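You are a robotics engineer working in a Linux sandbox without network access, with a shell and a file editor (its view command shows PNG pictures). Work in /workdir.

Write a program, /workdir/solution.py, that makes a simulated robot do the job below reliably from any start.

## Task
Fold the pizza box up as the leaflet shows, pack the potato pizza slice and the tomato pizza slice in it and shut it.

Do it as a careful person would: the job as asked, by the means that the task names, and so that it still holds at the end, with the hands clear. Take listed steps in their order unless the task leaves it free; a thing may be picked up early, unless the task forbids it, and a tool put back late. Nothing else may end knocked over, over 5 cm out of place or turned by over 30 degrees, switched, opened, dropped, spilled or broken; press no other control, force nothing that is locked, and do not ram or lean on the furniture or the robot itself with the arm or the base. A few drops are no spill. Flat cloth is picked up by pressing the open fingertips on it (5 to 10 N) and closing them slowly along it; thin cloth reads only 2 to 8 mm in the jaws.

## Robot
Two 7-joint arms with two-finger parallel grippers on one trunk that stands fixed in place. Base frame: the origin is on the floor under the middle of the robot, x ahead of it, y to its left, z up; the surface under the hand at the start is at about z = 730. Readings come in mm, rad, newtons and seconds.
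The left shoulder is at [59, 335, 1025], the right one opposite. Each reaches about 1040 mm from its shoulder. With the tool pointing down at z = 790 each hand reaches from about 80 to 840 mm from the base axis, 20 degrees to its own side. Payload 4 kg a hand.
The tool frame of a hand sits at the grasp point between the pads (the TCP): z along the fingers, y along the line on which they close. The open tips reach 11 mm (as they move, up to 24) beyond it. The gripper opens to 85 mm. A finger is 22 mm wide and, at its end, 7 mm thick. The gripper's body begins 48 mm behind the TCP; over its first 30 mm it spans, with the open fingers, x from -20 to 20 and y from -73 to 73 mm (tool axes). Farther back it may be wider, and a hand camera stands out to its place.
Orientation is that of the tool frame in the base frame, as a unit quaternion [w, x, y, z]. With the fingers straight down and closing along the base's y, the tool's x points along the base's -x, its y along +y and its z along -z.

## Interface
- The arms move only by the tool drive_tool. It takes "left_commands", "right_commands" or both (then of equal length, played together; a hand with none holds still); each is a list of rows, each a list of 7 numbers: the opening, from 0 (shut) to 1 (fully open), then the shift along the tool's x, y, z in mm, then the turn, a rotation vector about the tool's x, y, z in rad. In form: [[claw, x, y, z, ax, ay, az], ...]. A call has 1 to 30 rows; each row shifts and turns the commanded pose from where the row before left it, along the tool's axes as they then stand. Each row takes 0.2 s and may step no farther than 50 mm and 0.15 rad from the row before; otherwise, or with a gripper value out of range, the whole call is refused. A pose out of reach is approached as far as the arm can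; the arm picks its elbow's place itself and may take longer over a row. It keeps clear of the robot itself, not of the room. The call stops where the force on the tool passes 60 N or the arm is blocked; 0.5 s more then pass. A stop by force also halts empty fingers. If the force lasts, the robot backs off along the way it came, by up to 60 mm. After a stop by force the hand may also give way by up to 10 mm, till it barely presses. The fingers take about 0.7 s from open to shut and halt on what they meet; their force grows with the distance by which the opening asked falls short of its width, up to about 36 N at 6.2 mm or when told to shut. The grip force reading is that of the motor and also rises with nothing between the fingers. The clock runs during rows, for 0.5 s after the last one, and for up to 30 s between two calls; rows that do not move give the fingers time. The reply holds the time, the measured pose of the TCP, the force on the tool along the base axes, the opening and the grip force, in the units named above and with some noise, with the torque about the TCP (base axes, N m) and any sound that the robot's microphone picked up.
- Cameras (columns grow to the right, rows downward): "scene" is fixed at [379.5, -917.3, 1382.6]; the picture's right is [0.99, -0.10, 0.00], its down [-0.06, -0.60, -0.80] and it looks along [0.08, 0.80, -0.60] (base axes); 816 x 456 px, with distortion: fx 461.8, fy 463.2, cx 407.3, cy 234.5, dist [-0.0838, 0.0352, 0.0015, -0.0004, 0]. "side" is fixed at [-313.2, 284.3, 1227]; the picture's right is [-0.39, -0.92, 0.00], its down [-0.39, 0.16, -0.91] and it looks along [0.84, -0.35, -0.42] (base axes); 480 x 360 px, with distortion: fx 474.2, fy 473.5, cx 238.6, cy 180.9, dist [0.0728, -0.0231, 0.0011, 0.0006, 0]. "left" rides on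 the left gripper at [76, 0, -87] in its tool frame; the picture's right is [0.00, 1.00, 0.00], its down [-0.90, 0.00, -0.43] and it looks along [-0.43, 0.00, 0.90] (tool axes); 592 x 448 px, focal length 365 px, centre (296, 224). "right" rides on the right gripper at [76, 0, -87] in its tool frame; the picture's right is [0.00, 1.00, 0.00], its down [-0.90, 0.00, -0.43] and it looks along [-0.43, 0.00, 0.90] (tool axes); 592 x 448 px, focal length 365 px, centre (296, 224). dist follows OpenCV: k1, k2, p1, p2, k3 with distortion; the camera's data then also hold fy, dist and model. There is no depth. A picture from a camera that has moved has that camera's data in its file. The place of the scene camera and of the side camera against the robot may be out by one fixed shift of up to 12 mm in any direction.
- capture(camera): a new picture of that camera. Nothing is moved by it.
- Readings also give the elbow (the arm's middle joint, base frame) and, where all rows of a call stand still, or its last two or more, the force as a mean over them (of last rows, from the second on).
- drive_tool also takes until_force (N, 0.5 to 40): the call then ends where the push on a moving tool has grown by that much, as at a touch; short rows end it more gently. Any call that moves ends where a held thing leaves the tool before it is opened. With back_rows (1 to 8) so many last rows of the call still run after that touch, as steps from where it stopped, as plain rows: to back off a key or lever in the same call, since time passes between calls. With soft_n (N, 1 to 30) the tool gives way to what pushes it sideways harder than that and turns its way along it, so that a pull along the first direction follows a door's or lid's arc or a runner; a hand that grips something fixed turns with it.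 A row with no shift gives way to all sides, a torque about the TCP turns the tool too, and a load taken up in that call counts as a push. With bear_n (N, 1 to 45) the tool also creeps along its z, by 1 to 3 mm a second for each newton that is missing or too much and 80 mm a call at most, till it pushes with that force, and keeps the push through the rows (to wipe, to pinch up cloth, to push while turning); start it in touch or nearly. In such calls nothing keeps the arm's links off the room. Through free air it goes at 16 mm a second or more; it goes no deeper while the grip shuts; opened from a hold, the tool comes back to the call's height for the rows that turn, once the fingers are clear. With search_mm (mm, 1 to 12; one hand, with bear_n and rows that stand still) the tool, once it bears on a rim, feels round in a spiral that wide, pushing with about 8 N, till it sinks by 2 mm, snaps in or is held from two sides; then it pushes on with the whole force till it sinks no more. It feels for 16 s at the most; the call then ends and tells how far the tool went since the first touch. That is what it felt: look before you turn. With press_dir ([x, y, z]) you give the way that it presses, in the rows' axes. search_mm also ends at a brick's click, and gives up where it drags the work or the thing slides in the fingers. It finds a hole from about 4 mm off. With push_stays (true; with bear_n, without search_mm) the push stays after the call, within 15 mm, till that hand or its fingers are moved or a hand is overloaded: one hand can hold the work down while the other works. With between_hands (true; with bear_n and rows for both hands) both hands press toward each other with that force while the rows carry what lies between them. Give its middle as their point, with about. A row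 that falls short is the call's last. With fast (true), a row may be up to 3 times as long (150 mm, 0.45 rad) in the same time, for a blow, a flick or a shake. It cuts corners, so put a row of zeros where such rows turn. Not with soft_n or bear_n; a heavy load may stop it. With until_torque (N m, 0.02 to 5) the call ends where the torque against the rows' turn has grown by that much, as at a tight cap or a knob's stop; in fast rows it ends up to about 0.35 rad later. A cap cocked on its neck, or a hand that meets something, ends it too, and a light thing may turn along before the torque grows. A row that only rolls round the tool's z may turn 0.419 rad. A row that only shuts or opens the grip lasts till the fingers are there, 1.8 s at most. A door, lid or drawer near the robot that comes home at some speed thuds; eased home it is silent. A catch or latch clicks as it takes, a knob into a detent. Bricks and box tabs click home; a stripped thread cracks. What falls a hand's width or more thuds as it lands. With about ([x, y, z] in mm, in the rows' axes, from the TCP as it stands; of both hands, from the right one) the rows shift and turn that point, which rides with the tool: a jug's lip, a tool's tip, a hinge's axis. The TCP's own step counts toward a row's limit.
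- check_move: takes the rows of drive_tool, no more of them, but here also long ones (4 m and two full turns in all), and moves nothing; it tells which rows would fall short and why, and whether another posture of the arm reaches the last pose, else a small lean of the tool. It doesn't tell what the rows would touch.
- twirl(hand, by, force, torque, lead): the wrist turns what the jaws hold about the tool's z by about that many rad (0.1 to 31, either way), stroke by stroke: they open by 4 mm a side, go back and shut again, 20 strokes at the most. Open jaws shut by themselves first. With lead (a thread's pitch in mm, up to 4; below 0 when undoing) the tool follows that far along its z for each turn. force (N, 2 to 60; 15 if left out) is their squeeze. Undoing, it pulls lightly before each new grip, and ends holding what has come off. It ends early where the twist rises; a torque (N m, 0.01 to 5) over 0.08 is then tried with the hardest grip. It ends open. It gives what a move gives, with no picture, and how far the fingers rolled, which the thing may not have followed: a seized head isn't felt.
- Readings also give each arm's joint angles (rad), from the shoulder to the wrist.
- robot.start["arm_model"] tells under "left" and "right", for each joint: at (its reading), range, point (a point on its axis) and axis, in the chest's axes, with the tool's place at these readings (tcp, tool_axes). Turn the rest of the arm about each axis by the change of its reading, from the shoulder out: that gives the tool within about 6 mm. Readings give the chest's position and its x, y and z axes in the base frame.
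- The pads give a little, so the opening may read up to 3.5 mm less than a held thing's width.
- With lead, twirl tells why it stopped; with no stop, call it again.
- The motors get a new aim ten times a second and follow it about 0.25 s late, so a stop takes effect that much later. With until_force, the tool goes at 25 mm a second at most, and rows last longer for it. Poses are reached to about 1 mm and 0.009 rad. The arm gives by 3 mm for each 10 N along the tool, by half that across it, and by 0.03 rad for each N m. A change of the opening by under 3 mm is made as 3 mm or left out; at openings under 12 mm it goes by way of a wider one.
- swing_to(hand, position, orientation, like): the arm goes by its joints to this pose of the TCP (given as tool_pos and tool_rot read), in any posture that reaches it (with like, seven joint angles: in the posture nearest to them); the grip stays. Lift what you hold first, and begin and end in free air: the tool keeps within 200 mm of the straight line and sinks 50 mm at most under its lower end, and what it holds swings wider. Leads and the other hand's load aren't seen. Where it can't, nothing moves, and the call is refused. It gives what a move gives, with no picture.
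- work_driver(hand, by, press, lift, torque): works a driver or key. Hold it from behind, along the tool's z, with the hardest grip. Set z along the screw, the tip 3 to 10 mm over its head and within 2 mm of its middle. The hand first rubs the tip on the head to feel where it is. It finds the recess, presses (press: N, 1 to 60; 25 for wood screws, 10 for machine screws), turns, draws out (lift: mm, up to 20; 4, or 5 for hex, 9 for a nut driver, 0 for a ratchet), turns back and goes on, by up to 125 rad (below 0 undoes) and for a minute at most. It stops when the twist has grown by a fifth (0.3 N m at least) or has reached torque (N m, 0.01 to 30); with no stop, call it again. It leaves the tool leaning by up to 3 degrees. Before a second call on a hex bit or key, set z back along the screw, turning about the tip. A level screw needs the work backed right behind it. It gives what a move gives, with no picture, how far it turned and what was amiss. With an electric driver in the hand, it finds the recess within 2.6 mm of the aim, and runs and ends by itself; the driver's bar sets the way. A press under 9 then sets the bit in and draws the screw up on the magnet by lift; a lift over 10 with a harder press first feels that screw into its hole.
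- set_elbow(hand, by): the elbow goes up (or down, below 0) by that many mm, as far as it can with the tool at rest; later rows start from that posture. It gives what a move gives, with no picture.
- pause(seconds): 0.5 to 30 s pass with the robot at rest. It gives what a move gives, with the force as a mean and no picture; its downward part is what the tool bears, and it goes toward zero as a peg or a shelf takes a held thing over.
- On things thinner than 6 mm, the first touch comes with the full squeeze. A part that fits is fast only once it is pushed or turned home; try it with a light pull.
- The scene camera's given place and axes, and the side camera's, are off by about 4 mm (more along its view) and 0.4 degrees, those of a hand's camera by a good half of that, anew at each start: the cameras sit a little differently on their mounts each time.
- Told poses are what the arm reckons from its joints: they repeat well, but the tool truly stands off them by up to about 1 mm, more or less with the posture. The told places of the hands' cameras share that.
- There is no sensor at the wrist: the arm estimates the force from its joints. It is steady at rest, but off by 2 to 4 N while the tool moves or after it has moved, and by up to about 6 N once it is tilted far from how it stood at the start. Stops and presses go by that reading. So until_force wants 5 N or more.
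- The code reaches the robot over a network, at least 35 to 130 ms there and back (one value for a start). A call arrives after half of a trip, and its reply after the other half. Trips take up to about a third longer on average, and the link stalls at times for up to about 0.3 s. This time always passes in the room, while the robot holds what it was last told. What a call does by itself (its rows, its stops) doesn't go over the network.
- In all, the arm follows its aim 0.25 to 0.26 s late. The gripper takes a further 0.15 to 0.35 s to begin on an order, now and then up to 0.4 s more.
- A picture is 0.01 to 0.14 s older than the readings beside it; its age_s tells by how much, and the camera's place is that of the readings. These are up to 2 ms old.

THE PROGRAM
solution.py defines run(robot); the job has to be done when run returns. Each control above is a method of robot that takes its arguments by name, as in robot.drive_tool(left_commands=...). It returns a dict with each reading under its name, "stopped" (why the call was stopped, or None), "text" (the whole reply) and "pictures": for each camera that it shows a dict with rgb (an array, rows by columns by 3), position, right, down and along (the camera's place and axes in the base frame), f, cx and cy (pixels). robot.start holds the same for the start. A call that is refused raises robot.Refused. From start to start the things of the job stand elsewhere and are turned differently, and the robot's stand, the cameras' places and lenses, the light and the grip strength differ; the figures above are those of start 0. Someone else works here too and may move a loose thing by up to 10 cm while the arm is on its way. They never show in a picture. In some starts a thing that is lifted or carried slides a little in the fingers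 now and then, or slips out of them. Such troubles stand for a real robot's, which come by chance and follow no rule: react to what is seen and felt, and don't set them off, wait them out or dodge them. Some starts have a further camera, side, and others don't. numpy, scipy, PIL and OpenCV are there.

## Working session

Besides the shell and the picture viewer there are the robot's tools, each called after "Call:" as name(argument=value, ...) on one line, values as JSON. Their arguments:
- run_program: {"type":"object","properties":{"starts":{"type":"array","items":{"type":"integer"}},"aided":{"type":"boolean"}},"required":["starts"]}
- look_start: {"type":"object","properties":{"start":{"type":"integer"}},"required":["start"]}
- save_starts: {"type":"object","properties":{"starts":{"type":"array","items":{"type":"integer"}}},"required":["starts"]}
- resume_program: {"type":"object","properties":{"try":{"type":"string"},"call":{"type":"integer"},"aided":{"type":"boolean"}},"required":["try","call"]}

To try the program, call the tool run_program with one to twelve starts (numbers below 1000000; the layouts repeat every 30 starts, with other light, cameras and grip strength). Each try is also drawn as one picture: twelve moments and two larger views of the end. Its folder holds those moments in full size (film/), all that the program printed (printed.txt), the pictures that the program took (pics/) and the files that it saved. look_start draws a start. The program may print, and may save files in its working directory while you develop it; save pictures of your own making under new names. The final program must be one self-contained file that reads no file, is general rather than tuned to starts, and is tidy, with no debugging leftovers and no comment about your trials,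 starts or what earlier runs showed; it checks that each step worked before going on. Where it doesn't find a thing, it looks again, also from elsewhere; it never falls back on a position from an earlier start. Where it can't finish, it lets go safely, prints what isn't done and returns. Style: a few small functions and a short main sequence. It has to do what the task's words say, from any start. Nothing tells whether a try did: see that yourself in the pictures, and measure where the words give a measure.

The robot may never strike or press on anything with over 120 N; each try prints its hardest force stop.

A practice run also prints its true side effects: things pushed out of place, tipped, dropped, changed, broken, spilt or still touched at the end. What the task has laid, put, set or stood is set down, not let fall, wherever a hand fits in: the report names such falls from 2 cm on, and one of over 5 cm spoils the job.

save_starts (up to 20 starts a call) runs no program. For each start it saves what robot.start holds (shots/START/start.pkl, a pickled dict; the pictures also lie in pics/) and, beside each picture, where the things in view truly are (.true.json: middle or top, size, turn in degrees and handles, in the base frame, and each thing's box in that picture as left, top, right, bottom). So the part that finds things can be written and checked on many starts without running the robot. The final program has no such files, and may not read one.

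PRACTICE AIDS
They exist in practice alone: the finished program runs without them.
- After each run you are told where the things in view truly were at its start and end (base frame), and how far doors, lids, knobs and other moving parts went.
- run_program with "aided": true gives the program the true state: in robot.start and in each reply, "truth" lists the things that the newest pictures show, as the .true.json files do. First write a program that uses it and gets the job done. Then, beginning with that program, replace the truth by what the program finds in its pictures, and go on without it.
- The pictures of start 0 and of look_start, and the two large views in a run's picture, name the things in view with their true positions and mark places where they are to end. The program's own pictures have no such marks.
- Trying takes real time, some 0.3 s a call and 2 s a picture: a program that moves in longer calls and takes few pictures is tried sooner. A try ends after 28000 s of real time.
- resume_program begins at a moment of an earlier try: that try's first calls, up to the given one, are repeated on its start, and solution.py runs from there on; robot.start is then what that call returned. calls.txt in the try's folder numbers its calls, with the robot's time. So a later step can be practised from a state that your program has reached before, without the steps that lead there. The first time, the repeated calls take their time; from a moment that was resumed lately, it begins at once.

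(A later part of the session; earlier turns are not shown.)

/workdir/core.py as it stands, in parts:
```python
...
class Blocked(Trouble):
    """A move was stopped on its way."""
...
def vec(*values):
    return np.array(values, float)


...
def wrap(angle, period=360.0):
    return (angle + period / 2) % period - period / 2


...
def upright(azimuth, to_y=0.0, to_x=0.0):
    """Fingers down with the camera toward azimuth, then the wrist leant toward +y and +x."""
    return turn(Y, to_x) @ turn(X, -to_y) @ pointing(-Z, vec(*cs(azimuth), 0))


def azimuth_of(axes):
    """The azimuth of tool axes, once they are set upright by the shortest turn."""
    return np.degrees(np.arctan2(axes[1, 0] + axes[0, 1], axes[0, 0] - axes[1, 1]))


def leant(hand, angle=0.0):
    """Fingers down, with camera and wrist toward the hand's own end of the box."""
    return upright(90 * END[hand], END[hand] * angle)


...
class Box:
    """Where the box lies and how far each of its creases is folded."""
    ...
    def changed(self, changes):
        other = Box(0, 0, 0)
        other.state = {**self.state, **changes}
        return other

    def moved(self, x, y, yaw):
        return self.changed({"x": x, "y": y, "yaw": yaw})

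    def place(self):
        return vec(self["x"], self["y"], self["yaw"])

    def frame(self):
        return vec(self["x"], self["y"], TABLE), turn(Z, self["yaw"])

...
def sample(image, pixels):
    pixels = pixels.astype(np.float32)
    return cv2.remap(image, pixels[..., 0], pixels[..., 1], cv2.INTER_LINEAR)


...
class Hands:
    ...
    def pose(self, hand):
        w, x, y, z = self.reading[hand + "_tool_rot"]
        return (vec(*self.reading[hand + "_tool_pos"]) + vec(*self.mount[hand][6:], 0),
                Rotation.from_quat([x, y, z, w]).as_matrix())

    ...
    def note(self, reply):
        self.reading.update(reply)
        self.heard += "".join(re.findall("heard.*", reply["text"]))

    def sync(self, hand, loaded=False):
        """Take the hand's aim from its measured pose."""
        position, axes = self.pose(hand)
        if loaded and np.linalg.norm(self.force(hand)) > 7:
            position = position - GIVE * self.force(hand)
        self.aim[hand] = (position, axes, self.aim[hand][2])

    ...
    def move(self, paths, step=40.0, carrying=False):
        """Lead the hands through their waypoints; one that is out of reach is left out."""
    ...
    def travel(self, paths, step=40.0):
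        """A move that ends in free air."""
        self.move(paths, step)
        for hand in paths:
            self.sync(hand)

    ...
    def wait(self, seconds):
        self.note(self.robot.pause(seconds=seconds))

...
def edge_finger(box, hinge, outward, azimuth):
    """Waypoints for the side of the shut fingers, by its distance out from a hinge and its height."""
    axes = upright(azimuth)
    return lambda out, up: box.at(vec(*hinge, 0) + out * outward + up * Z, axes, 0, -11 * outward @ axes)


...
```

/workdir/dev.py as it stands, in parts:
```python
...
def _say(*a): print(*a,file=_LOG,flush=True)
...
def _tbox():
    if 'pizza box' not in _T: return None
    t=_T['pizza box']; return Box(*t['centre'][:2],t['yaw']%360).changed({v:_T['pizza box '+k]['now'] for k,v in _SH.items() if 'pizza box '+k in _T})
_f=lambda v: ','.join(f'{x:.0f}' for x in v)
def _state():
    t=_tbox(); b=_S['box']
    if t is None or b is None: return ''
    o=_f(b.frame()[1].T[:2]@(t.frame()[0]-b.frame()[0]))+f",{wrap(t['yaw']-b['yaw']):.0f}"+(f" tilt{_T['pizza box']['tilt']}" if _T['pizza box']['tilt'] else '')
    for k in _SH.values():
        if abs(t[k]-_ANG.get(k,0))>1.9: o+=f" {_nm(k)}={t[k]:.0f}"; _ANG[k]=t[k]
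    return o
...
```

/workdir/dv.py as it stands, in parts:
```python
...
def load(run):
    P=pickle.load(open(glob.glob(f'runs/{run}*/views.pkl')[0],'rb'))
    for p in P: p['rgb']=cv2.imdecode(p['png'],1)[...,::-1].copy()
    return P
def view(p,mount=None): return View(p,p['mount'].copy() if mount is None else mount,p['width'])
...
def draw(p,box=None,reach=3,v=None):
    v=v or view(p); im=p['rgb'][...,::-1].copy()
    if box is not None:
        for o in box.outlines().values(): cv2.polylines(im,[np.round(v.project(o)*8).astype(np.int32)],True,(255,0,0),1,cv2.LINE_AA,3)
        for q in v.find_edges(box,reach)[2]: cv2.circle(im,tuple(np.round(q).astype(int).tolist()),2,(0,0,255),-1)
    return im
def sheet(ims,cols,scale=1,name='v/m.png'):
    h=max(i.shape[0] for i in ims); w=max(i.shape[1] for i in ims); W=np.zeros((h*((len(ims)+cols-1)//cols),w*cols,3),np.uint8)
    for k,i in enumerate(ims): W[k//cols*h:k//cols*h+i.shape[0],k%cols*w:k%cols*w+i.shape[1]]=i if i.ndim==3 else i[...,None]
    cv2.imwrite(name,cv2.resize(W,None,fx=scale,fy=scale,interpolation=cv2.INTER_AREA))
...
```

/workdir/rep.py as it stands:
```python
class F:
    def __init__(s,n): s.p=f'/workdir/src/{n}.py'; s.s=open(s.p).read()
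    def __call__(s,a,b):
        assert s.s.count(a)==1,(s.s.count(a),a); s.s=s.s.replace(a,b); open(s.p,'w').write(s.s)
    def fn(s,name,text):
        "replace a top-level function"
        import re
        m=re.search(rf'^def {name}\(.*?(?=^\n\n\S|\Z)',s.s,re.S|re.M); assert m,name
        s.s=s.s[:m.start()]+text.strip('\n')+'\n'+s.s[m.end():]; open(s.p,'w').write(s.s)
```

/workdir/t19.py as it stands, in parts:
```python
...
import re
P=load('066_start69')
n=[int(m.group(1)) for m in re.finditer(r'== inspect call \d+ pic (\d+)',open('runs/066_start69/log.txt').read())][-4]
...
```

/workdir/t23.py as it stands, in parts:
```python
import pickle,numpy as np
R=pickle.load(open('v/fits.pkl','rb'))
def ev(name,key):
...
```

```bash
cd /workdir && cat > t24.py <<'E'
from dv import *
R_=pickle.load(open('v/fits.pkl','rb'))
ims=[]
for run,i in (('066_start71',64),('066_start69',58)):
    rows=[r for d,j,r in R_ if d.endswith(run) and j==i][0]; P=load(run)
    for r in rows: print(r['ok'],round(r['cardx']),round(r['table']),round(r['con']),round(r['mis'],3),r['err'],{k:round(r['state'][k]) for k in ('x','y','yaw','back','lid','flap',('wing',1))})
    b=max(rows,key=lambda r:(r['ok'],r['cardx']-r['table']+25*r['con']))
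    ims+=[draw(P[k],Box(0,0,0).changed(b['state'])) for k in (i,i+1)]
sheet(ims,2)
E
python3 t24.py
```

```text
True 28991 44 634 0.005 (np.float64(7.127108654229502), 'back') {'x': 440, 'y': -173, 'yaw': 178, 'back': 95, 'lid': 91, 'flap': 92, ('wing', 1): 89}
True 28996 104 643 0.005 (np.float64(101.19907734259168), 'flap') {'x': 440, 'y': -173, 'yaw': 178, 'back': 86, 'lid': 89, 'flap': -16, ('wing', 1): 87}
True 29003 1764 621 0.111 (np.float64(26.500000000107754), 'flap') {'x': 440, 'y': -173, 'yaw': 178, 'back': 95, 'lid': 79, 'flap': 59, ('wing', 1): 87}
True 29007 575 542 0.035 (np.float64(39.95395031803803), 'lid') {'x': 440, 'y': -173, 'yaw': 178, 'back': 70, 'lid': 54, 'flap': 59, ('wing', 1): 87}
True 29003 5996 490 0.208 (np.float64(59.3), 'lid') {'x': 440, 'y': -174, 'yaw': 178, 'back': 45, 'lid': 35, 'flap': 59, ('wing', 1): 87}
True 28983 20227 463 0.207 (np.float64(78.3), 'lid') {'x': 440, 'y': -174, 'yaw': 178, 'back': 32, 'lid': 16, 'flap': 59, ('wing', 1): 87}
True 44427 53 716 0.004 (np.float64(18.107319168143405), "('wing', 1)") {'x': 497, 'y': -210, 'yaw': 174, 'back': 29, 'lid': 10, 'flap': -21, ('wing', 1): 88}
True 44427 95 718 0.004 (np.float64(19.211849409257752), 'flap') {'x': 497, 'y': -210, 'yaw': 174, 'back': 29, 'lid': 10, 'flap': -6, ('wing', 1): 88}
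True 44413 51 725 0.004 (np.float64(3.7083911492664257), 'flap') {'x': 497, 'y': -210, 'yaw': 174, 'back': 29, 'lid': 10, 'flap': -21, ('wing', 1): 71}
True 44450 90 728 0.004 (np.float64(19.208050473274938), 'flap') {'x': 497, 'y': -210, 'yaw': 174, 'back': 29, 'lid': 10, 'flap': -6, ('wing', 1): 71}
True 44413 51 718 0.004 (np.float64(35.0), "('wing', 1)") {'x': 497, 'y': -210, 'yaw': 174, 'back': 29, 'lid': 10, 'flap': -21, ('wing', 1): 35}
True 44415 90 720 0.004 (np.float64(35.0), "('wing', 1)") {'x': 497, 'y': -210, 'yaw': 174, 'back': 29, 'lid': 10, 'flap': -6, ('wing', 1): 35}
True 44413 51 714 0.004 (np.float64(70.0), "('wing', 1)") {'x': 497, 'y': -210, 'yaw': 174, 'back': 29, 'lid': 10, 'flap': -21, ('wing', 1): 0}
True 44415 90 716 0.004 (np.float64(70.0), "('wing', 1)") {'x': 497, 'y': -210, 'yaw': 174, 'back': 29, 'lid': 10, 'flap': -6, ('wing', 1): 0}
```

View /workdir/v/m.png

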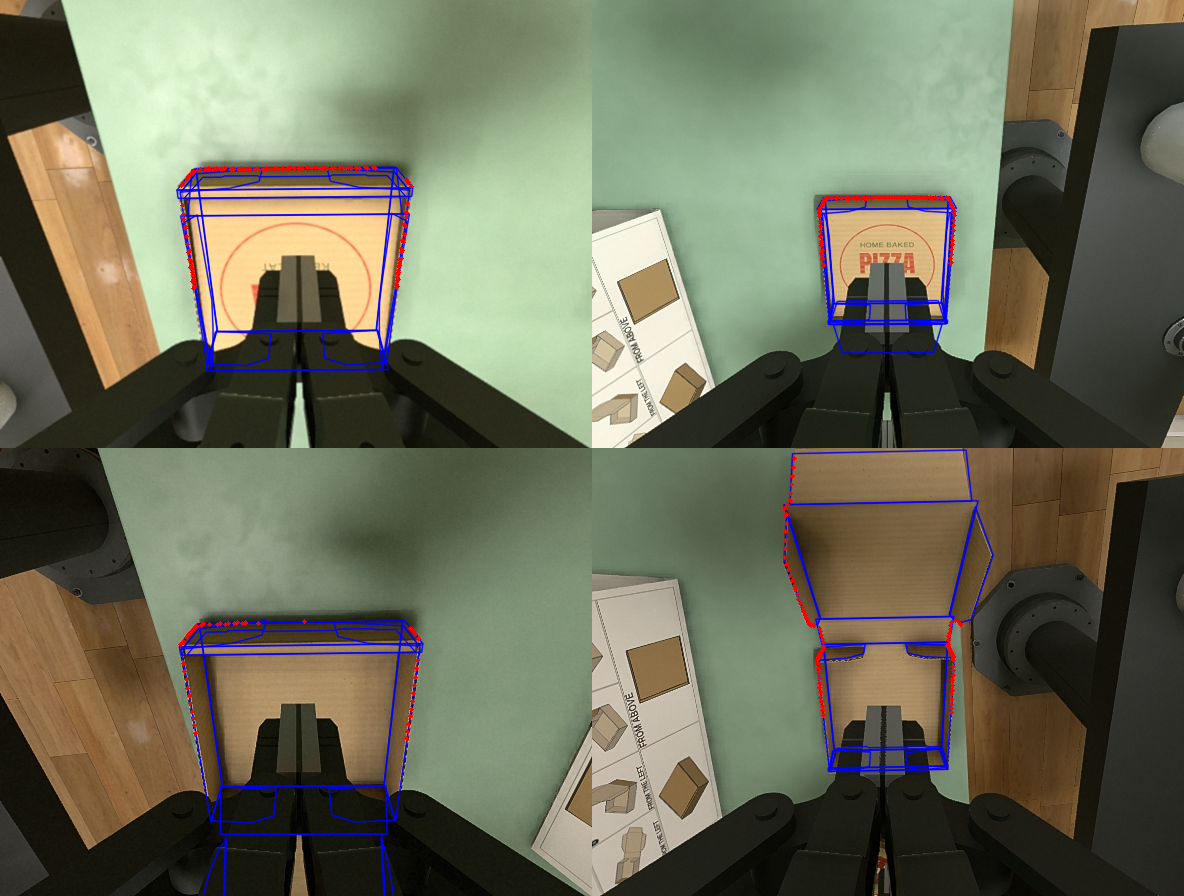

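```bash
cd /workdir && cat > t23.py <<'E'
import pickle,numpy as np
R=pickle.load(open('v/fits.pkl','rb'))
key=lambda r:r['cardx']-r['table']+25*r['con']
out=[]
for d,i,rows in R:
    b=max(rows,key=lambda r:(r['ok'],key(r)))
    if b is not rows[0] and rows[0]['ok']:
        dif=max(abs(b['state'][k]-rows[0]['state'][k]) for k in b['state'])
        if dif>8 and key(b)-key(rows[0])<2500: out.append((round(key(b)-key(rows[0])),d[5:],i,'first',round(rows[0]['err'][0]),rows[0]['err'][1],'best',round(b['err'][0]),b['err'][1]))
for o in sorted(out): print(*o)
E
python3 t23.py
```

```text
22 066_start75 30 first 3 lid best 5 lid
37 066_start69 60 first 4 flap best 19 flap
177 066_start71 64 first 7 back best 101 flap
256 066_start65 66 first 7 flap best 26 flap
294 066_start69 58 first 18 ('wing', 1) best 19 flap
319 064_start72 54 first 8 flap best 25 flap
421 064_start63 34 first 39 back best 22 back
436 066_start76 12 first 50 ('side', 1) best 2 ('side', 1)
461 066_start76 62 first 7 flap best 17 flap
475 066_start76 10 first 49 ('side', 1) best 2 ('side', 1)
482 064_start72 8 first 47 ('side', 1) best 1 ('side', 1)
602 066_start80 64 first 7 flap best 18 flap
647 066_start62 62 first 7 flap best 17 flap
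651 064_start64 58 first 7 flap best 17 flap
656 066_start79 60 first 7 flap best 17 flap
694 064_start68 56 first 7 flap best 17 flap
754 064_start60 54 first 7 flap best 16 flap
759 064_start68 8 first 48 ('side', 1) best 0 ('side', 1)
811 066_start76 8 first 47 ('side', 1) best 3 ('side', 1)
861 066_start77 18 first 48 ('side', 1) best 0 ('side', 1)
868 066_start69 32 first 48 ('side', -1) best 0 ('side', -1)
874 066_start77 10 first 46 ('side', 1) best 0 ('side', 1)
876 064_start72 10 first 48 ('side', 1) best 1 ('side', 1)
879 066_start65 22 first 48 ('side', -1) best 0 ('side', -1)
882 064_start67 22 first 44 ('side', -1) best 0 ('side', -1)
898 064_start64 22 first 48 ('side', -1) best 0 ('side', -1)
902 064_start61 10 first 49 ('side', 1) best 1 ('side', 1)
911 064_start72 20 first 47 ('side', -1) best 0 ('side', -1)
913 066_start65 12 first 45 ('side', 1) best 0 ('side', 1)
915 066_start69 34 first 49 ('side', -1) best 0 ('side', -1)
920 064_start63 22 first 46 ('side', -1) best 0 ('side', -1)
927 064_start67 24 first 47 ('side', -1) best 0 ('side', -1)
941 064_start63 20 first 42 ('side', -1) best 1 ('side', -1)
945 064_start61 52 first 7 flap best 18 flap
962 064_start64 24 first 44 ('side', -1) best 1 ('side', -1)
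1009 064_start74 10 first 48 ('side', 1) best 1 ('side', 1)
1023 064_start70 20 first 45 ('side', -1) best 0 ('side', -1)
1027 064_start73 10 first 48 ('side', 1) best 0 ('side', 1)
1038 066_start75 10 first 48 ('side', 1) best 2 ('side', 1)
1058 066_start81 10 first 44 ('side', 1) best 1 ('side', 1)
1106 066_start79 10 first 49 ('side', 1) best 0 ('side', 1)
1150 066_start65 10 first 41 ('side', 1) best 0 ('side', 1)
1169 066_start80 12 first 43 ('side', 1) best 1 ('side', 1)
1226 066_start69 20 first 57 ('side', 1) best 4 ('side', 1)
1231 064_start70 10 first 46 ('side', 1) best 2 ('side', 1)
1237 066_start78 10 first 41 ('side', 1) best 0 ('side', 1)
1250 066_start71 12 first 50 ('side', 1) best 0 ('side', 1)
1276 066_start77 8 first 43 ('side', 1) best 0 ('side', 1)
1455 064_start63 10 first 46 ('side', 1) best 2 ('side', 1)
1496 064_start60 12 first 43 ('side', 1) best 0 ('side', 1)
1496 066_start62 12 first 41 ('side', 1) best 1 ('side', 1)
1514 064_start70 8 first 43 ('side', 1) best 2 ('side', 1)
1664 066_start65 8 first 35 ('side', 1) best 0 ('side', 1)
1664 066_start71 10 first 51 ('side', 1) best 1 ('side', 1)
1668 066_start82 10 first 47 ('side', 1) best 1 ('side', 1)
1783 064_start67 10 first 43 ('side', 1) best 0 ('side', 1)
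1815 064_start63 8 first 43 ('side', 1) best 2 ('side', 1)
1925 064_start64 10 first 45 ('side', 1) best 1 ('side', 1)
2119 064_start64 12 first 52 ('side', 1) best 0 ('side', 1)
2148 064_start67 12 first 54 ('side', 1) best 1 ('side', 1)
2253 064_start67 8 first 38 ('side', 1) best 2 ('side', 1)
2353 066_start69 22 first 53 ('side', 1) best 0 ('side', 1)
```

```bash
cd /workdir && python3 - <<'E'
from rep import F
f=F('b_vision')
f('''        self.card = (lit & (self.red > 0.7) & (self.red < 1.9)).astype(np.float32)
''','''        self.brown = (lit & (self.red > 0.7) & (self.red < 1.9)).astype(np.float32)
        self.card = self.brown * convex_hull(cv2.erode(self.table, np.ones((9, 9))))
''')
f('''class View:
    """A picture from a hand's camera, its pixels sorted into table and card by their colour."""
''','''def convex_hull(mask):
    hull = np.zeros(mask.shape, np.uint8)
    if mask.any():
        cv2.fillConvexPoly(hull, cv2.convexHull(cv2.findNonZero(mask)), 1)
    return hull


class View:
    """A picture from a hand's camera, its pixels sorted by their colour.

    The room's floor is brown too, so only what is brown over the table counts as card.
    """
''')
f('''        extent, table = np.zeros(self.clear.shape, np.uint8), cv2.erode(self.table, np.ones((9, 9)))
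        if table.any():
            cv2.fillConvexPoly(extent, cv2.convexHull(cv2.findNonZero(table)), 1)
        mask''','''        mask''')
f('''        card = self.card * extent
        return vec(self.table[inside].sum() + card[outside].sum(),
                   self.table[outside].sum() + card[inside].sum())''','''        return vec(self.table[inside].sum() + self.card[outside].sum(),
                   self.table[outside].sum() + self.card[inside].sum())''')
f("(self.red, self.card, self.table))","(self.red, self.brown, self.table))")
f("card += sample(view.card, pixels)","card += sample(view.brown, pixels)")
E
./build; for s in 69 65; do grep -n -B8 -A3 "limit" runs/066_start$s/log.txt | cut -c1-220; done; grep -l "limit" runs/06[456]*/log.txt
```

```text
1314 core.py
50-[154] push_over:9 L(127,-24,100) | -1,2,0 s+=72 e+-=-0 e++=-0
51-[157] go_to_vie:10 L(-1,-109,200) R(2,129,200) | 6,1,0
52-== inspect call 81 pic 32 real 360 at 519,-252,186 mis 0.002 err 1,1,-0 :: s+=73/72 j7 -2.4 -1.5
53-[160] anchor:8 L(0,-25,12) | 1,1,-0
54-[162] anchor:9 L(-0,-24,9) e(-0,1,7) F(1,-2,9) | -0,2,-0
55-   press left F(-8,7,32)
56-[172] raise_sid:8 R(-140,26,148) | -2,6,-0
57-[174] lift_wall:2 R(-158,-26,4) | -2,6,-0
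58:   ! stopped in row 9 (left hand): the force on the tool passed its limit at 60 N (the readings are from after the stop)
59-[177] pry:5 R(-147,-22,1) | 1,7,-0
60-[180] back_off:8 L(-2,-20,186) e(4,-3,15) F(-1,0,0) | 1,7,-0
61-[183] back_off:8 R(-148,-23,167) | 1,7,-0
62-[192] go_to_vie:10 L(-0,-110,201) R(0,130,200) | 1,7,-0
63-== inspect call 94 pic 34 real 430 at 518,-258,186 mis 0.002 err 0,1,0 :: s+=73/72 j7 -2.4 -1.5
64-[194] anchor:8 L(-1,-25,13) | 0,1,0
65-[196] anchor:9 L(-1,-25,8) e(-1,0,6) F(1,-3,10) | -1,1,0
66-   press left F(-6,8,32)
67-[206] raise_sid:8 R(-139,24,150) | -3,6,0
68-[207] lift_wall:2 R(-157,-24,4) | -3,6,0
69:   ! stopped in row 9 (left hand): the force on the tool passed its limit at 60 N (the readings are from after the stop)
70-[210] pry:5 R(-148,-25,0) | 0,7,-1
71-[214] back_off:8 L(-4,-21,187) e(3,-4,16) F(1,-0,1) | 0,7,-1
72-[216] back_off:8 R(-149,-25,167) | 0,7,-1
44-[107] push_over:9 L(127,-25,99) | 0,1,0 s+=73 e+-=-5 e++=-5
45-[110] go_to_vie:10 L(-0,-111,200) R(1,128,204) e(0,-2,4) F(-0,-0,2) | 3,1,0
46-== inspect call 63 pic 22 real 258 at 441,-251,172 mis 0.008 err -0,0,0 :: s+=74/73 e++=0/-5 e+-=0/-5 j7 -2.2 -1.7
47-[113] anchor:8 L(-0,-24,13) | -0,0,0
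48-[114] anchor:9 L(0,-24,10) e(0,1,7) F(2,-2,9) | -0,0,0
49-   press left F(-7,7,31)
50-[125] raise_sid:8 R(-139,24,150) | -4,4,0
51-[126] lift_wall:2 R(-156,-25,4) | -5,4,0
52:   ! stopped in row 9 (left hand): the force on the tool passed its limit at 60 N (the readings are from after the stop)
53-[129] pry:5 R(-150,-24,1) | 0,4,-1
54-[132] back_off:8 L(-3,-20,187) e(4,-2,16) F(-1,0,-1) | 0,4,-1
55-[135] back_off:8 R(-150,-23,166) | 0,4,-1
runs/064_start63/log.txt
runs/064_start64/log.txt
runs/064_start66/log.txt
runs/064_start67/log.txt
runs/064_start69/log.txt
runs/064_start70/log.txt
runs/064_start72/log.txt
runs/066_start65/log.txt
runs/066_start69/log.txt
```

```bash
cd /workdir && cat > x7.py <<'E'

def resume(H, box, free, slices):
    def press(hand, force, shift, mode):
        axes = H.aim[hand][1]; br=[[0.0, *(vec(*shift) @ axes).tolist(), 0.0, 0.0, 0.0]]; z=[[0.0]*7]
        rows = z*4+br+z*2 if mode=='after' else br+z*5
        H.note(H.robot.drive_tool(**{hand + "_commands": rows}, bear_n=force, push_stays=True, press_dir=(-Z @ axes).tolist()))
        H.sync(hand, loaded=True)
        if "limit" in (H.reading["stopped"] or ""): raise Blocked('x')
        H.pressing.add(hand)
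    for mode,force,brace in (('after',31,3.5),('first',32,3.5),('after',31,0),('after',31,3.5),('first',32,3.5),('after',31,0)):
        t=_tbox(); box=box.moved(*t.place()); _S['box']=box; B=box.frame()[1]
        _say('#### trial',mode,force,brace)
        try:
            at=lambda up: box.at((0,-25,up),leant(L,35))
            H.travel({L:[at(90),at(13)]}); H.move({L:[at(2)]},5)
            press(L,force,B@(-brace*X),mode)
            for i in range(3):
                _say('  L',_f(B.T@H.force(L)),np.round(B.T@(H.pose(L)[0]-box.frame()[0]),1),_state()); H.wait(0.5)
            fin=edge_finger(box,(-86.5,-25),-X,0)
            if abs(wrap(azimuth_of(B.T@H.pose(R)[1])))>20: H.travel({R:[box.at((-140,25,150),upright(a)) for a in (180,270,0)]})
            H.travel({R:[fin(60,80),fin(60,4)]})
            _say('  L',_f(B.T@H.force(L)),np.round(B.T@(H.pose(L)[0]-box.frame()[0]),1))
            H.move({R:[fin(58,-1.5)]*3+[fin(40,-1.5)]},4.5)
            _say('  L',_f(B.T@H.force(L)),np.round(B.T@(H.pose(L)[0]-box.frame()[0]),1),'R',_f(B.T@H.force(R)))
        except Blocked: pass
        H.travel({R:[fin(62,0),fin(62,80)]},10)
        H.travel({L:[at(10),at(90)]},10)
E
./build x7.py
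```

```text
1314 core.py
```

Call:
resume_program(try="066_start69", call=81, aided=true)

```text
start 69: the program ran to its end; ended at 270 s after 62 calls; force stops 2, the hardest at 60 N; side effects: none; picture: runs/067_start69/film.png
truly, at the start (base frame, mm): pizza box middle [538.0, -248.0, 731.0], turned 144.0 degrees; potato pizza slice middle [588.0, 201.0, 754.0], turned -124.0 degrees; pizza box inside top [537.0, -249.0, 733.0], turned 144.0 degrees; tomato pizza slice middle [535.0, 128.0, 754.0], turned -129.0 degrees; pizza box left back ear middle [560.0, -407.0, 731.0], turned to 0.0 degrees (shut 90.0, open 0.0); pizza box back wall middle [470.0, -342.0, 731.0], turned to -0.0 degrees (shut 90.0, open 0.0); pizza box left side middle [629.0, -313.0, 731.0], turned to -0.0 degrees (shut 90.0, open 0.0); pizza box left lid wing middle [484.0, -495.0, 731.0], turned to 0.0 degrees (shut 90.0, open 0.0); small serving board middle [562.0, 164.0, 736.0], turned -126.0 degrees; pizza box lid middle [404.0, -432.0, 731.0], turned to -0.0 degrees (shut 90.0, open 0.0); pizza box right back ear middle [380.0, -276.0, 731.0], turned to 0.0 degrees (shut 90.0, open 0.0); pizza box right front ear middle [517.0, -87.0, 731.0], turned to -0.0 degrees (shut 90.0, open 0.0); pizza box right lid wing middle [320.0, -375.0, 731.0], turned to 0.0 degrees (shut 90.0, open 0.0); pizza box right side middle [448.0, -182.0, 731.0], turned to 0.0 degrees (shut 90.0, open 0.0); pizza box left front ear middle [698.0, -218.0, 731.0], turned to -0.0 degrees (shut 90.0, open 0.0); pizza box lid flap middle [341.0, -518.0, 731.0], turned to 0.0 degrees (shut 90.0, open 0.0)
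truly, at the end (base frame, mm): pizza box middle [503.0, -245.0, 731.0], turned -175.0 degrees; potato pizza slice middle [588.0, 201.0, 754.0], turned -124.0 degrees; pizza box inside top [503.0, -247.0, 733.0], turned -175.0 degrees; tomato pizza slice middle [535.0, 128.0, 754.0], turned -129.0 degrees; pizza box left side middle [614.0, -236.0, 732.0], turned to 0.3 degrees (shut 90.0, open 0.0); pizza box front wall middle [493.0, -129.0, 732.0], turned to 0.0 degrees (shut 90.0, open 0.0); pizza box right side middle [409.0, -253.0, 755.0], turned to 71.6 degrees (shut 90.0, open 0.0); pizza box right front ear middle [399.0, -136.0, 755.0], turned to -0.1 degrees (shut 90.0, open 0.0); pizza box wall top middle [491.0, -100.0, 732.0], turned to -0.0 degrees (shut 90.0, open 0.0); pizza box left front ear middle [604.0, -119.0, 732.0], turned to 0.0 degrees (shut 90.0, open 0.0); pizza box inner wall middle [489.0, -73.0, 732.0], turned to -0.0 degrees (shut 90.0, open 0.0); pizza box left back ear middle [623.0, -352.0, 732.0], turned to 0.5 degrees (shut 90.0, open 0.0); pizza box back wall middle [512.0, -361.0, 732.0], turned to 0.0 degrees (shut 90.0, open 0.0); pizza box right back ear middle [418.0, -369.0, 755.0], turned to -0.2 degrees (shut 90.0, open 0.0); pizza box leaflet middle [872.0, -237.0, 863.0], turned -101.0 degrees; pizza box left lid wing middle [623.0, -468.0, 732.0], turned to 0.3 degrees (shut 90.0, open 0.0)
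truly, parts that move: pizza box left back ear turns from 90 (shut) to 0 (open) degrees: 0 at the start, 0 to 0.5 on the way, 0.5 at the end; pizza box back wall turns from 90 (shut) to 0 (open) degrees: -0 at the start, -0 to 0.2 on the way, 0 at the end; pizza box left side turns from 90 (shut) to 0 (open) degrees: -0 at the start, -0 to 1.5 on the way, 0.3 at the end; pizza box left lid wing turns from 90 (shut) to 0 (open) degrees: 0 at the start, -0.1 to 0.4 on the way, 0.3 at the end; pizza box lid turns from 90 (shut) to 0 (open) degrees: -0 at the start, -0.2 to -0 on the way, -0 at the end; pizza box right back ear turns from 90 (shut) to 0 (open) degrees: 0 at the start, -12.6 to 0.2 on the way, -0.2 at the end; pizza box right front ear turns from 90 (shut) to 0 (open) degrees: -0 at the start, -12.6 to -0 on the way, -0.1 at the end; pizza box right lid wing turns from 90 (shut) to 0 (open) degrees: 0 at the start, 0 to 0.3 on the way, 0.2 at the end
```

```bash
cd /workdir && cut -c1-170 runs/067_start69/log.txt; python3 - <<'E'
import json
E
sed -n 78,100p runs/067_start69/calls.txt | cut -c1-260
```

```text
resumed /workdir/runs/066_start69/state.pkl
#### trial after 31 3.5
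[160] resume:13 L(-1,-24,13) | 0,0,0 s+=72
[161] resume:13 L(-1,-24,9) e(-1,1,7) F(1,-2,11) | -1,0,0
  L 6,-8,31 [ -2.3 -35.5  27.4] -2,2,0
  L 6,-8,31 [ -2.3 -35.4  27.4] -2,2,0
  L 6,-8,31 [ -2.4 -35.4  27.4] -2,2,0
[174] resume:18 R(-138,25,149) | -3,3,0
[176] resume:19 R(-157,-26,4) | -3,3,0
  L 5,-6,30 [ -3.2 -34.7  27.4]
[178] resume:21 R(-147,-22,1) e(-9,3,3) F(-17,-1,-1) | 1,5,0
  L 7,-7,31 [ -1.9 -33.4  27.2] R -17,-1,-1
[182] resume:24 R(-159,-25,79) | 1,5,0
[185] resume:25 L(2,-31,83) e(2,-6,-7) F(-0,0,0) | 2,-5,0
#### trial first 32 3.5
[186] resume:13 L(-0,-24,13) | 0,0,0
[187] resume:13 L(-1,-24,9) e(-1,1,7) F(0,-2,10) | 0,0,0
  L 7,-9,33 [ -3.2 -35.5  27.2] -3,3,0
  L 7,-9,33 [ -3.2 -35.5  27.2] -3,3,0
  L 6,-9,33 [ -3.3 -35.4  27.2] -3,3,0
[194] resume:19 R(-158,-25,4) | -3,3,0
  L 7,-9,33 [ -3.4 -35.3  27.2]
   ! stopped in row 9 (left hand): the force on the tool passed its limit at 60 N (the readings are from after the stop)
[196] resume:21 R(-148,-23,1) | 0,4,-1
[200] resume:24 R(-160,-26,81) | 0,4,-1
[203] resume:25 L(4,-29,107) e(3,-4,17) F(-1,1,-0) | 0,4,-1
#### trial after 31 0
[204] resume:13 L(-0,-25,13) | 0,0,0
[205] resume:13 L(-0,-24,9) e(-0,1,6) F(1,-3,9) | 0,1,0
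  L 5,-9,31 [ -1.4 -35.8  27.4] -2,2,0
  L 5,-9,31 [ -1.4 -35.8  27.4] -2,2,0
  L 5,-9,31 [ -1.4 -35.7  27.4] -2,2,0
[211] resume:19 R(-158,-25,4) | -2,3,0
  L 5,-9,31 [ -1.5 -35.6  27.4]
[214] resume:21 R(-146,-23,1) e(-8,2,3) F(-17,-0,-1) | 1,5,0
  L 7,-8,31 [  0.5 -33.6  27.3] R -17,-0,-1
[217] resume:24 R(-159,-25,80) | 1,5,0
[220] resume:25 L(5,-30,83) e(5,-5,-7) F(-1,-0,0) | 4,-4,0
#### trial after 31 3.5
[221] resume:13 L(-1,-26,12) | 0,0,0
[222] resume:13 L(-1,-24,9) e(-1,1,7) F(0,-3,10) | -1,1,0
  L 7,-10,31 [ -3.3 -34.8  27.3] -3,4,0
  L 7,-10,31 [ -3.4 -34.8  27.3] -3,4,0
  L 7,-10,31 [ -3.4 -34.7  27.3] -3,4,0
[229] resume:19 R(-158,-25,4) | -3,4,0
  L 7,-10,31 [ -3.5 -34.6  27.3]
[231] resume:21 R(-147,-23,0) e(-9,2,2) F(-18,-1,-1) | 1,6,0
  L 7,-7,30 [ -2.2 -32.8  27.4] R -18,-1,-1
[234] resume:24 R(-159,-24,79) | -0,6,0
[237] resume:25 L(4,-32,83) e(4,-7,-7) F(-1,-1,1) | 4,-5,0
#### trial first 32 3.5
[238] resume:13 L(-0,-25,13) | 0,0,0
[239] resume:13 L(-1,-24,9) e(-1,1,7) F(1,-2,10) | -1,1,0
  L 7,-8,32 [ -3.6 -35.6  27.4] -3,3,0
  L 7,-8,32 [ -3.7 -35.5  27.4] -3,3,0
  L 7,-8,32 [ -3.7 -35.5  27.4] -3,3,0
[245] resume:19 R(-158,-25,4) | -3,3,0
  L 7,-8,32 [ -3.8 -35.4  27.4]
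   ! stopped in row 8 (left hand): the force on the tool passed its limit at 60 N (the readings are from after the stop)
[248] resume:21 R(-148,-25,1) | 0,5,0
[250] resume:24 R(-160,-25,80) | 0,5,0
[253] resume:25 L(4,-29,106) e(4,-4,16) F(-1,1,-0) | 0,5,0
#### trial after 31 0
[255] resume:13 L(-0,-24,13) | 0,0,0
[256] resume:13 L(-1,-25,9) e(-1,0,7) F(0,-3,10) | 0,0,0
  L 5,-10,31 [ -1.5 -37.   27.5] -1,2,0
  L 5,-10,31 [ -1.6 -36.9  27.5] -1,2,0
  L 4,-10,31 [ -1.6 -36.9  27.5] -1,2,0
[262] resume:19 R(-157,-26,4) | -1,2,0
  L 5,-10,31 [ -1.7 -36.8  27.5]
[264] resume:21 R(-146,-22,2) e(-7,3,3) F(-16,0,-0) | 1,4,-1
  L 6,-9,31 [ -0.2 -35.1  27.5] R -16,0,-0
[267] resume:24 R(-159,-25,81) | 1,4,-1
[270] resume:25 L(3,-30,83) e(3,-5,-6) F(-1,-1,2) | 4,-3,0
END s-=0 s+=72 e--=0 e+-=-0 e-+=0 e++=-0 front=0 top=-0 inner=-0 back=0 lid=-0 w-=0 w+=0 flap=0
78 154.3 s drive_tool
79 157.4 s drive_tool
80 157.4 s capture
81 157.6 s capture
82 159.8 s drive_tool
83 161.0 s drive_tool
84 162.9 s drive_tool
85 164.0 s pause
86 165.0 s pause
87 166.1 s pause
88 172.6 s drive_tool
89 174.4 s drive_tool
90 176.1 s drive_tool
91 178.5 s drive_tool
92 182.2 s drive_tool
93 184.9 s drive_tool
94 186.2 s drive_tool
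95 187.4 s drive_tool
96 189.2 s drive_tool
97 190.2 s pause
98 191.3 s pause
99 192.3 s pause
100 193.5 s drive_tool
```

```bash
cd /workdir && ls runs | sed 's/_start.*//' | uniq -c | tail -14 | tr '\n' ' '; for r in 060 061 062 063 064; do f=$(ls -d runs/${r}_* | head -1); echo "=== $f stops: $(grep -l limit runs/${r}_*/log.txt | wc -l)"; python3 - $f/solution.py <<'E'
import sys,re
s=open(sys.argv[1]).read()
for n in ('raise_side','lift_wall','pry'):
    m=re.search(rf'^def {n}\(.*?(?=^\n\n\S|\Z)',s,re.S|re.M)
    print('\n'.join(l for l in m.group(0).split('\n') if re.search('anchor|pry\(|force|preload',l) and '"""' not in l))
print(re.search(r'rows = \[.*0\.0.*',s[s.index('def press'):]).group(0))
E
done; grep -h -B4 "limit" runs/064_*/log.txt | cut -c1-150
```

```text
      5 054       1 055       6 056       1 057       1 058       1 059       1 060       1 061       1 062       1 063      12 064       8 065      12 066       1 067 === runs/060_start50 stops: 0
    anchor(hands, box, OTHER[hand], -25 * END[hand], 35, 40, 7 * sx * X)
    pry(hands, hand, finger, length, 22, (3, 3, *range(6, 43, 3), 47, 52, 57))
def pry(hands, hand, finger, length, force, angles):
    idle = hands.force(hand)
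    preload = 0.6 * force
    hands.move({hand: [finger(length + 8, -1.5)] * 3 + [finger(length - preload, -1.5)]}, 4.5)
    hands.move({hand: [finger(length - preload, 2.5)]}, 2.5)
    preload += np.clip(GIVE * (force - (hands.force(hand) - idle) @ outward), -2, 0.25 * force)
    hands.move({hand: [finger(*((length - preload * min(1, 1.5 - angle / 60)) * cs(angle) + (0, 1)))
rows = [[0.0] * 7] * 4 + [[0.0, *(vec(*shift) @ axes).tolist(), 0.0, 0.0, 0.0]] + [[0.0] * 7] * 2
=== runs/061_start35 stops: 0
    anchor(hands, box, OTHER[hand], -25 * END[hand], 35, 40, 7 * sx * X)
    pry(hands, hand, finger, length, 22, (3, 3, *range(6, 43, 3), 47, 52, 57))
def pry(hands, hand, finger, length, force, angles):
    idle = hands.force(hand)
    preload = 0.6 * force
    hands.move({hand: [finger(length + 8, -1.5)] * 3 + [finger(length - preload, -1.5)]}, 4.5)
    hands.move({hand: [finger(length - preload, 2.5)]}, 2.5)
    preload += np.clip(GIVE * (force - (hands.force(hand) - idle) @ outward), -2, 0.25 * force)
    hands.move({hand: [finger(*((length - preload * min(1, 1.5 - angle / 60)) * cs(angle) + (0, 1)))
rows = [[0.0] * 7] * 4 + [[0.0, *(vec(*shift) @ axes).tolist(), 0.0, 0.0, 0.0]] + [[0.0] * 7] * 2
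=== runs/062_start35 stops: 0
    anchor(hands, box, OTHER[hand], -25 * END[hand], 35, 40, 7 * sx * X)
    pry(hands, hand, finger, length, 22, (3, 3, *range(6, 43, 3), 47, 52, 57))
def pry(hands, hand, finger, length, force, angles):
    idle = hands.force(hand)
    preload = 0.6 * force
    hands.move({hand: [finger(length + 8, -1.5)] * 3 + [finger(length - preload, -1.5)]}, 4.5)
    hands.move({hand: [finger(length - preload, 2.5)]}, 2.5)
    preload += np.clip(GIVE * (force - (hands.force(hand) - idle) @ outward), -2, 0.25 * force)
    hands.move({hand: [finger(*((length - preload * min(1, 1.5 - angle / 60)) * cs(angle) + (0, 1)))
rows = [[0.0] * 7] * 4 + [[0.0, *(vec(*shift) @ axes).tolist(), 0.0, 0.0, 0.0]] + [[0.0] * 7] * 2
=== runs/063_start35 stops: 0
    anchor(hands, box, OTHER[hand], -25 * END[hand], 35, 40, 7 * sx * X)
    pry(hands, hand, finger, length, 22, (3, 3, *range(6, 43, 3), 47, 52, 57))
def pry(hands, hand, finger, length, force, angles):
    idle = hands.force(hand)
    preload = 0.6 * force
    hands.move({hand: [finger(length + 8, -1.5)] * 3 + [finger(length - preload, -1.5)]}, 4.5)
    hands.move({hand: [finger(length - preload, 2.5)]}, 2.5)
    preload += np.clip(GIVE * (force - (hands.force(hand) - idle) @ outward), -2, 0.25 * force)
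    hands.move({hand: [finger(*((length - preload * min(1, 1.5 - angle / 60)) * cs(angle) + (0, 1)))
rows = [[0.0] * 7] * 4 + [[0.0, *(vec(*shift) @ axes).tolist(), 0.0, 0.0, 0.0]] + [[0.0] * 7] * 2
=== runs/064_start60 stops: 7
    anchor(hands, box, OTHER[hand], -25 * END[hand], 35, 40, 7 * sx * X)
    pry(hands, hand, finger, length, 22, (3, 3, *range(6, 43, 3), 47, 52, 57))
def pry(hands, hand, finger, length, force, angles):
    idle = hands.force(hand)
    preload = 0.6 * force
    hands.move({hand: [finger(length + 8, -1.5)] * 3 + [finger(length - preload, -1.5)]}, 4.5)
    hands.move({hand: [finger(length - preload, 2.5)]}, 2.5)
    preload += np.clip(GIVE * (force - (hands.force(hand) - idle) @ outward), -2, 0.25 * force)
    hands.move({hand: [finger(*((length - preload * min(1, 1.5 - angle / 60)) * cs(angle) + (0, 1)))
rows = [[0.0] * 7] * 4 + [[0.0, *(vec(*shift) @ axes).tolist(), 0.0, 0.0, 0.0]] + [[0.0] * 7] * 2
[85] go_to_vie:10 L(0,-109,201) R(-2,128,205) e(-2,-2,5) F(1,1,0) | 3,2,0
== inspect call 55 pic 20 real 165 at 434,-243,180 mis 0.004 err -1,2,0 :: s+=73/73 e++=0/-3 e+-=0/-3 j7 -2.3 -1.5
[88] anchor:8 L(-0,-26,12) | -1,2,0
[89] anchor:9 L(-0,-24,9) e(-0,0,7) F(-2,-3,10) | -1,3,0
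   ! stopped in row 7 (left hand): the force on the tool passed its limit at 60 N (the readings are from after the stop)
--
[128] anchor:9 L(-1,-25,9) e(-1,0,7) F(-0,-2,14) | -0,2,0
   press left F(-7,8,40)
[140] raise_sid:7 R(-139,24,150) | -4,7,0
[141] lift_wall:2 R(-157,-24,4) | -5,7,0
   ! stopped in row 9 (left hand): the force on the tool passed its limit at 60 N (the readings are from after the stop)
--
[99] anchor:9 L(-0,-24,9) e(-0,1,7) F(1,-2,13) | 1,-0,-0
   press left F(-9,4,40)
[110] raise_sid:7 R(-139,24,150) | -3,4,-0
[112] lift_wall:2 R(-158,-25,4) | -3,4,-0
   ! stopped in row 9 (left hand): the force on the tool passed its limit at 60 N (the readings are from after the stop)
--
[130] go_to_vie:10 L(-0,-110,200) R(0,130,201) | 1,5,-1
== inspect call 76 pic 24 real 245 at 460,-186,180 mis 0.008 err 1,-0,-1 :: s+=73/73 e++=0/-4 e+-=0/-4 j7 -2.3 -1.7
[133] anchor:8 L(-1,-24,14) | 1,-0,-1
[134] anchor:9 L(-0,-25,9) e(-0,0,7) F(2,-1,12) | 0,-0,-1
   ! stopped in row 6 (left hand): the force on the tool passed its limit at 60 N (the readings are from after the stop)
--
[78] go_to_vie:10 L(-1,-109,200) R(-1,130,206) e(-2,-0,6) F(-1,0,-0) | 4,1,-0
== inspect call 47 pic 18 real 161 at 409,-166,173 mis 0.017 err -0,1,-0 :: s+=75/74 e++=0/-6 e+-=0/-6 j7 -2.2 -1.8
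[81] anchor:8 L(0,-26,13) | -0,1,-0
[82] anchor:9 L(1,-25,10) e(1,-0,8) F(1,-4,15) | -0,1,-0
   ! stopped in row 6 (left hand): the force on the tool passed its limit at 60 N (the readings are from after the stop)
--
[112] go_to_vie:10 L(-0,-109,201) R(2,127,202) e(1,-3,2) F(0,-1,-0) | 4,1,-0
== inspect call 63 pic 22 real 208 at 449,-261,179 mis 0.005 err 0,1,-0 :: s+=74/74 e++=0/-4 e+-=0/-4 j7 -2.3 -1.5
[115] anchor:8 L(-0,-26,12) | 0,1,-0
[116] anchor:9 L(-1,-24,9) e(-1,1,7) F(1,-3,9) | 0,2,-0
   ! stopped in row 6 (left hand): the force on the tool passed its limit at 60 N (the readings are from after the stop)
--
[158] anchor:9 L(0,-24,9) e(0,1,7) F(2,-5,13) | -1,2,-0
   press left F(-10,10,42)
[169] raise_sid:7 R(-140,24,151) | -5,7,-0
[171] lift_wall:2 R(-157,-25,3) | -5,7,-0
   ! stopped in row 9 (left hand): the force on the tool passed its limit at 60 N (the readings are from after the stop)
--
[163] anchor:9 L(-1,-24,9) e(-0,1,7) F(0,-2,11) | 0,2,-1
   press left F(-12,9,40)
[174] raise_sid:7 R(-139,24,150) | -4,7,-1
[176] lift_wall:2 R(-159,-24,4) | -5,7,-1
   ! stopped in row 9 (left hand): the force on the tool passed its limit at 60 N (the readings are from after the stop)
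--
[193] go_to_vie:10 L(-0,-110,200) R(1,130,199) | -0,9,-1
== inspect call 94 pic 34 real 343 at 522,-258,185 mis 0.002 err 0,1,-0 :: s+=73/72 j7 -2.4 -1.4
[196] anchor:8 L(-1,-25,14) | 0,1,-0
[197] anchor:9 L(-1,-25,9) e(-1,0,7) F(-0,-4,11) | 0,2,-0
   ! stopped in row 7 (left hand): the force on the tool passed its limit at 60 N (the readings are from after the stop)
--
[237] anchor:9 L(0,-24,9) e(0,1,6) F(-0,-2,10) | -0,2,-1
   press left F(-11,9,42)
[248] raise_sid:7 R(-140,24,149) | -5,8,-1
[250] lift_wall:2 R(-158,-26,5) | -5,8,-1
   ! stopped in row 9 (left hand): the force on the tool passed its limit at 60 N (the readings are from after the stop)
--
[272] anchor:9 L(-1,-24,9) e(-1,1,7) F(1,-3,10) | 1,2,-0
   press left F(-10,10,41)
[283] raise_sid:7 R(-140,25,150) | -4,8,-0
[284] lift_wall:2 R(-157,-24,4) | -5,8,-0
   ! stopped in row 9 (left hand): the force on the tool passed its limit at 60 N (the readings are from after the stop)
--
[108] go_to_vie:10 L(-0,-110,200) R(-4,128,206) e(-4,-2,6) F(1,0,-0) | 5,1,-0
== inspect call 55 pic 20 real 191 at 396,-311,177 mis 0.010 err 1,1,-0 :: s+=74/74 e++=0/-5 e+-=0/-5 j7 -2.4 -1.4
[112] anchor:8 L(0,-25,14) | 1,1,-0
[113] anchor:9 L(0,-24,10) e(0,1,8) F(3,-5,11) | 0,2,-0
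   ! stopped in row 7 (left hand): the force on the tool passed its limit at 60 N (the readings are from after the stop)
--
[91] anchor:9 L(-1,-25,9) e(-1,0,7) F(-1,-2,11) | -1,2,-0
   press left F(-10,10,38)
[102] raise_sid:7 R(-139,24,149) | -4,5,-0
[104] lift_wall:2 R(-159,-24,5) e(-2,1,1) F(2,1,-0) | -4,5,-0
   ! stopped in row 9 (left hand): the force on the tool passed its limit at 60 N (the readings are from after the stop)<stdin>:5: SyntaxWarning: invalid escape sequence '\('
<stdin>:5: SyntaxWarning: invalid escape sequence '\('
<stdin>:5: SyntaxWarning: invalid escape sequence '\('
<stdin>:5: SyntaxWarning: invalid escape sequence '\('
<stdin>:5: SyntaxWarning: invalid escape sequence '\('
```

```bash
cd /workdir && cat > x7.py <<'E'

def resume(H, box, free, slices):
    def press(hand, force, d):
        axes = H.aim[hand][1]; d=d/np.linalg.norm(d)
        H.note(H.robot.drive_tool(**{hand + "_commands": [[0.0]*7]*6}, bear_n=force, push_stays=True, press_dir=(d @ axes).tolist()))
        H.sync(hand, loaded=True)
        if "limit" in (H.reading["stopped"] or ""): raise Blocked('x')
        H.pressing.add(hand)
    for force,m,k in ((32,0,.3),(32,0,.6),(32,.3,.6),(32,.3,.3),(32,.3,.6),(32,.5,.6),(32,.3,.45),(32,.3,.45),(32,.3,.45),(32,.3,.45)):
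        t=_tbox(); box=box.moved(*t.place()); _S['box']=box; B=box.frame()[1]
        _say('#### trial',force,m,k)
        try:
            at=lambda up: box.at((0,-25,up),leant(L,35))
            H.travel({L:[at(90),at(13)]}); H.move({L:[at(2)]},5)
            press(L,force,B@vec(-m,-k,-1))
            _say('  L',_f(B.T@H.force(L)),np.round(B.T@(H.pose(L)[0]-box.frame()[0]),1),_state())
            fin=edge_finger(box,(-86.5,-25),-X,0)
            if abs(wrap(azimuth_of(B.T@H.pose(R)[1])))>20: H.travel({R:[box.at((-140,25,150),upright(a)) for a in (180,270,0)]})
            H.travel({R:[fin(60,80),fin(60,4)]})
            _say('  L',_f(B.T@H.force(L)),np.round(B.T@(H.pose(L)[0]-box.frame()[0]),1),_state())
            H.move({R:[fin(58,-1.5)]*3+[fin(40,-1.5)]},4.5)
            _say('  L',_f(B.T@H.force(L)),np.round(B.T@(H.pose(L)[0]-box.frame()[0]),1),'R',_f(B.T@H.force(R)),_state())
        except Blocked: pass
        H.travel({R:[fin(62,0),fin(62,80)]},10)
        H.travel({L:[at(10),at(90)]},10)
E
./build x7.py
```

```text
1314 core.py
```

Call:
resume_program(try="066_start69", call=81, aided=true)

```text
start 69: the program ran to its end; ended at 304 s after 72 calls; force stops 0; side effects: none; picture: runs/068_start69/film.png
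truly, at the start (base frame, mm): pizza box middle [538.0, -248.0, 731.0], turned 144.0 degrees; potato pizza slice middle [588.0, 201.0, 754.0], turned -124.0 degrees; pizza box inside top [537.0, -249.0, 733.0], turned 144.0 degrees; tomato pizza slice middle [535.0, 128.0, 754.0], turned -129.0 degrees; pizza box left back ear middle [560.0, -407.0, 731.0], turned to 0.0 degrees (shut 90.0, open 0.0); pizza box back wall middle [470.0, -342.0, 731.0], turned to -0.0 degrees (shut 90.0, open 0.0); pizza box left side middle [629.0, -313.0, 731.0], turned to -0.0 degrees (shut 90.0, open 0.0); pizza box left lid wing middle [484.0, -495.0, 731.0], turned to 0.0 degrees (shut 90.0, open 0.0); small serving board middle [562.0, 164.0, 736.0], turned -126.0 degrees; pizza box lid middle [404.0, -432.0, 731.0], turned to -0.0 degrees (shut 90.0, open 0.0); pizza box right back ear middle [380.0, -276.0, 731.0], turned to 0.0 degrees (shut 90.0, open 0.0); pizza box right front ear middle [517.0, -87.0, 731.0], turned to -0.0 degrees (shut 90.0, open 0.0); pizza box right lid wing middle [320.0, -375.0, 731.0], turned to 0.0 degrees (shut 90.0, open 0.0); pizza box right side middle [448.0, -182.0, 731.0], turned to 0.0 degrees (shut 90.0, open 0.0); pizza box left front ear middle [698.0, -218.0, 731.0], turned to -0.0 degrees (shut 90.0, open 0.0); pizza box lid flap middle [341.0, -518.0, 731.0], turned to 0.0 degrees (shut 90.0, open 0.0)
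truly, at the end (base frame, mm): pizza box middle [516.0, -184.0, 731.0], turned -174.0 degrees; potato pizza slice middle [588.0, 201.0, 754.0], turned -124.0 degrees; pizza box inside top [516.0, -185.0, 733.0], turned -174.0 degrees; tomato pizza slice middle [535.0, 128.0, 754.0], turned -129.0 degrees; pizza box left side middle [627.0, -172.0, 732.0], turned to 0.2 degrees (shut 90.0, open 0.0); pizza box right side middle [422.0, -193.0, 755.0], turned to 71.6 degrees (shut 90.0, open 0.0); pizza box front wall middle [504.0, -67.0, 732.0], turned to 0.0 degrees (shut 90.0, open 0.0); pizza box right front ear middle [410.0, -76.0, 755.0], turned to -0.1 degrees (shut 90.0, open 0.0); pizza box wall top middle [501.0, -39.0, 732.0], turned to -0.0 degrees (shut 90.0, open 0.0); pizza box left front ear middle [615.0, -55.0, 732.0], turned to 0.0 degrees (shut 90.0, open 0.0); pizza box inner wall middle [498.0, -11.0, 732.0], turned to -0.0 degrees (shut 90.0, open 0.0); pizza box left back ear middle [638.0, -288.0, 732.0], turned to 0.4 degrees (shut 90.0, open 0.0); pizza box back wall middle [528.0, -300.0, 731.0], turned to 0.0 degrees (shut 90.0, open 0.0); pizza box right back ear middle [434.0, -309.0, 755.0], turned to -0.1 degrees (shut 90.0, open 0.0); pizza box leaflet middle [872.0, -237.0, 863.0], turned -101.0 degrees; pizza box left lid wing middle [640.0, -404.0, 732.0], turned to 0.3 degrees (shut 90.0, open 0.0)
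truly, parts that move: pizza box left back ear turns from 90 (shut) to 0 (open) degrees: 0 at the start, 0 to 0.4 on the way, 0.4 at the end; pizza box back wall turns from 90 (shut) to 0 (open) degrees: -0 at the start, -0 to 0.1 on the way, 0 at the end; pizza box left side turns from 90 (shut) to 0 (open) degrees: -0 at the start, -0 to 2.2 on the way, 0.2 at the end; pizza box left lid wing turns from 90 (shut) to 0 (open) degrees: 0 at the start, 0 to 0.3 on the way, 0.3 at the end; pizza box lid turns from 90 (shut) to 0 (open) degrees: -0 at the start, -0.1 to -0 on the way, -0.1 at the end; pizza box right back ear turns from 90 (shut) to 0 (open) degrees: 0 at the start, -0.2 to 0 on the way, -0.1 at the end; pizza box right front ear turns from 90 (shut) to 0 (open) degrees: -0 at the start, -0.2 to -0 on the way, -0.1 at the end; pizza box right lid wing turns from 90 (shut) to 0 (open) degrees: 0 at the start, 0 to 0.2 on the way, 0.2 at the end
```

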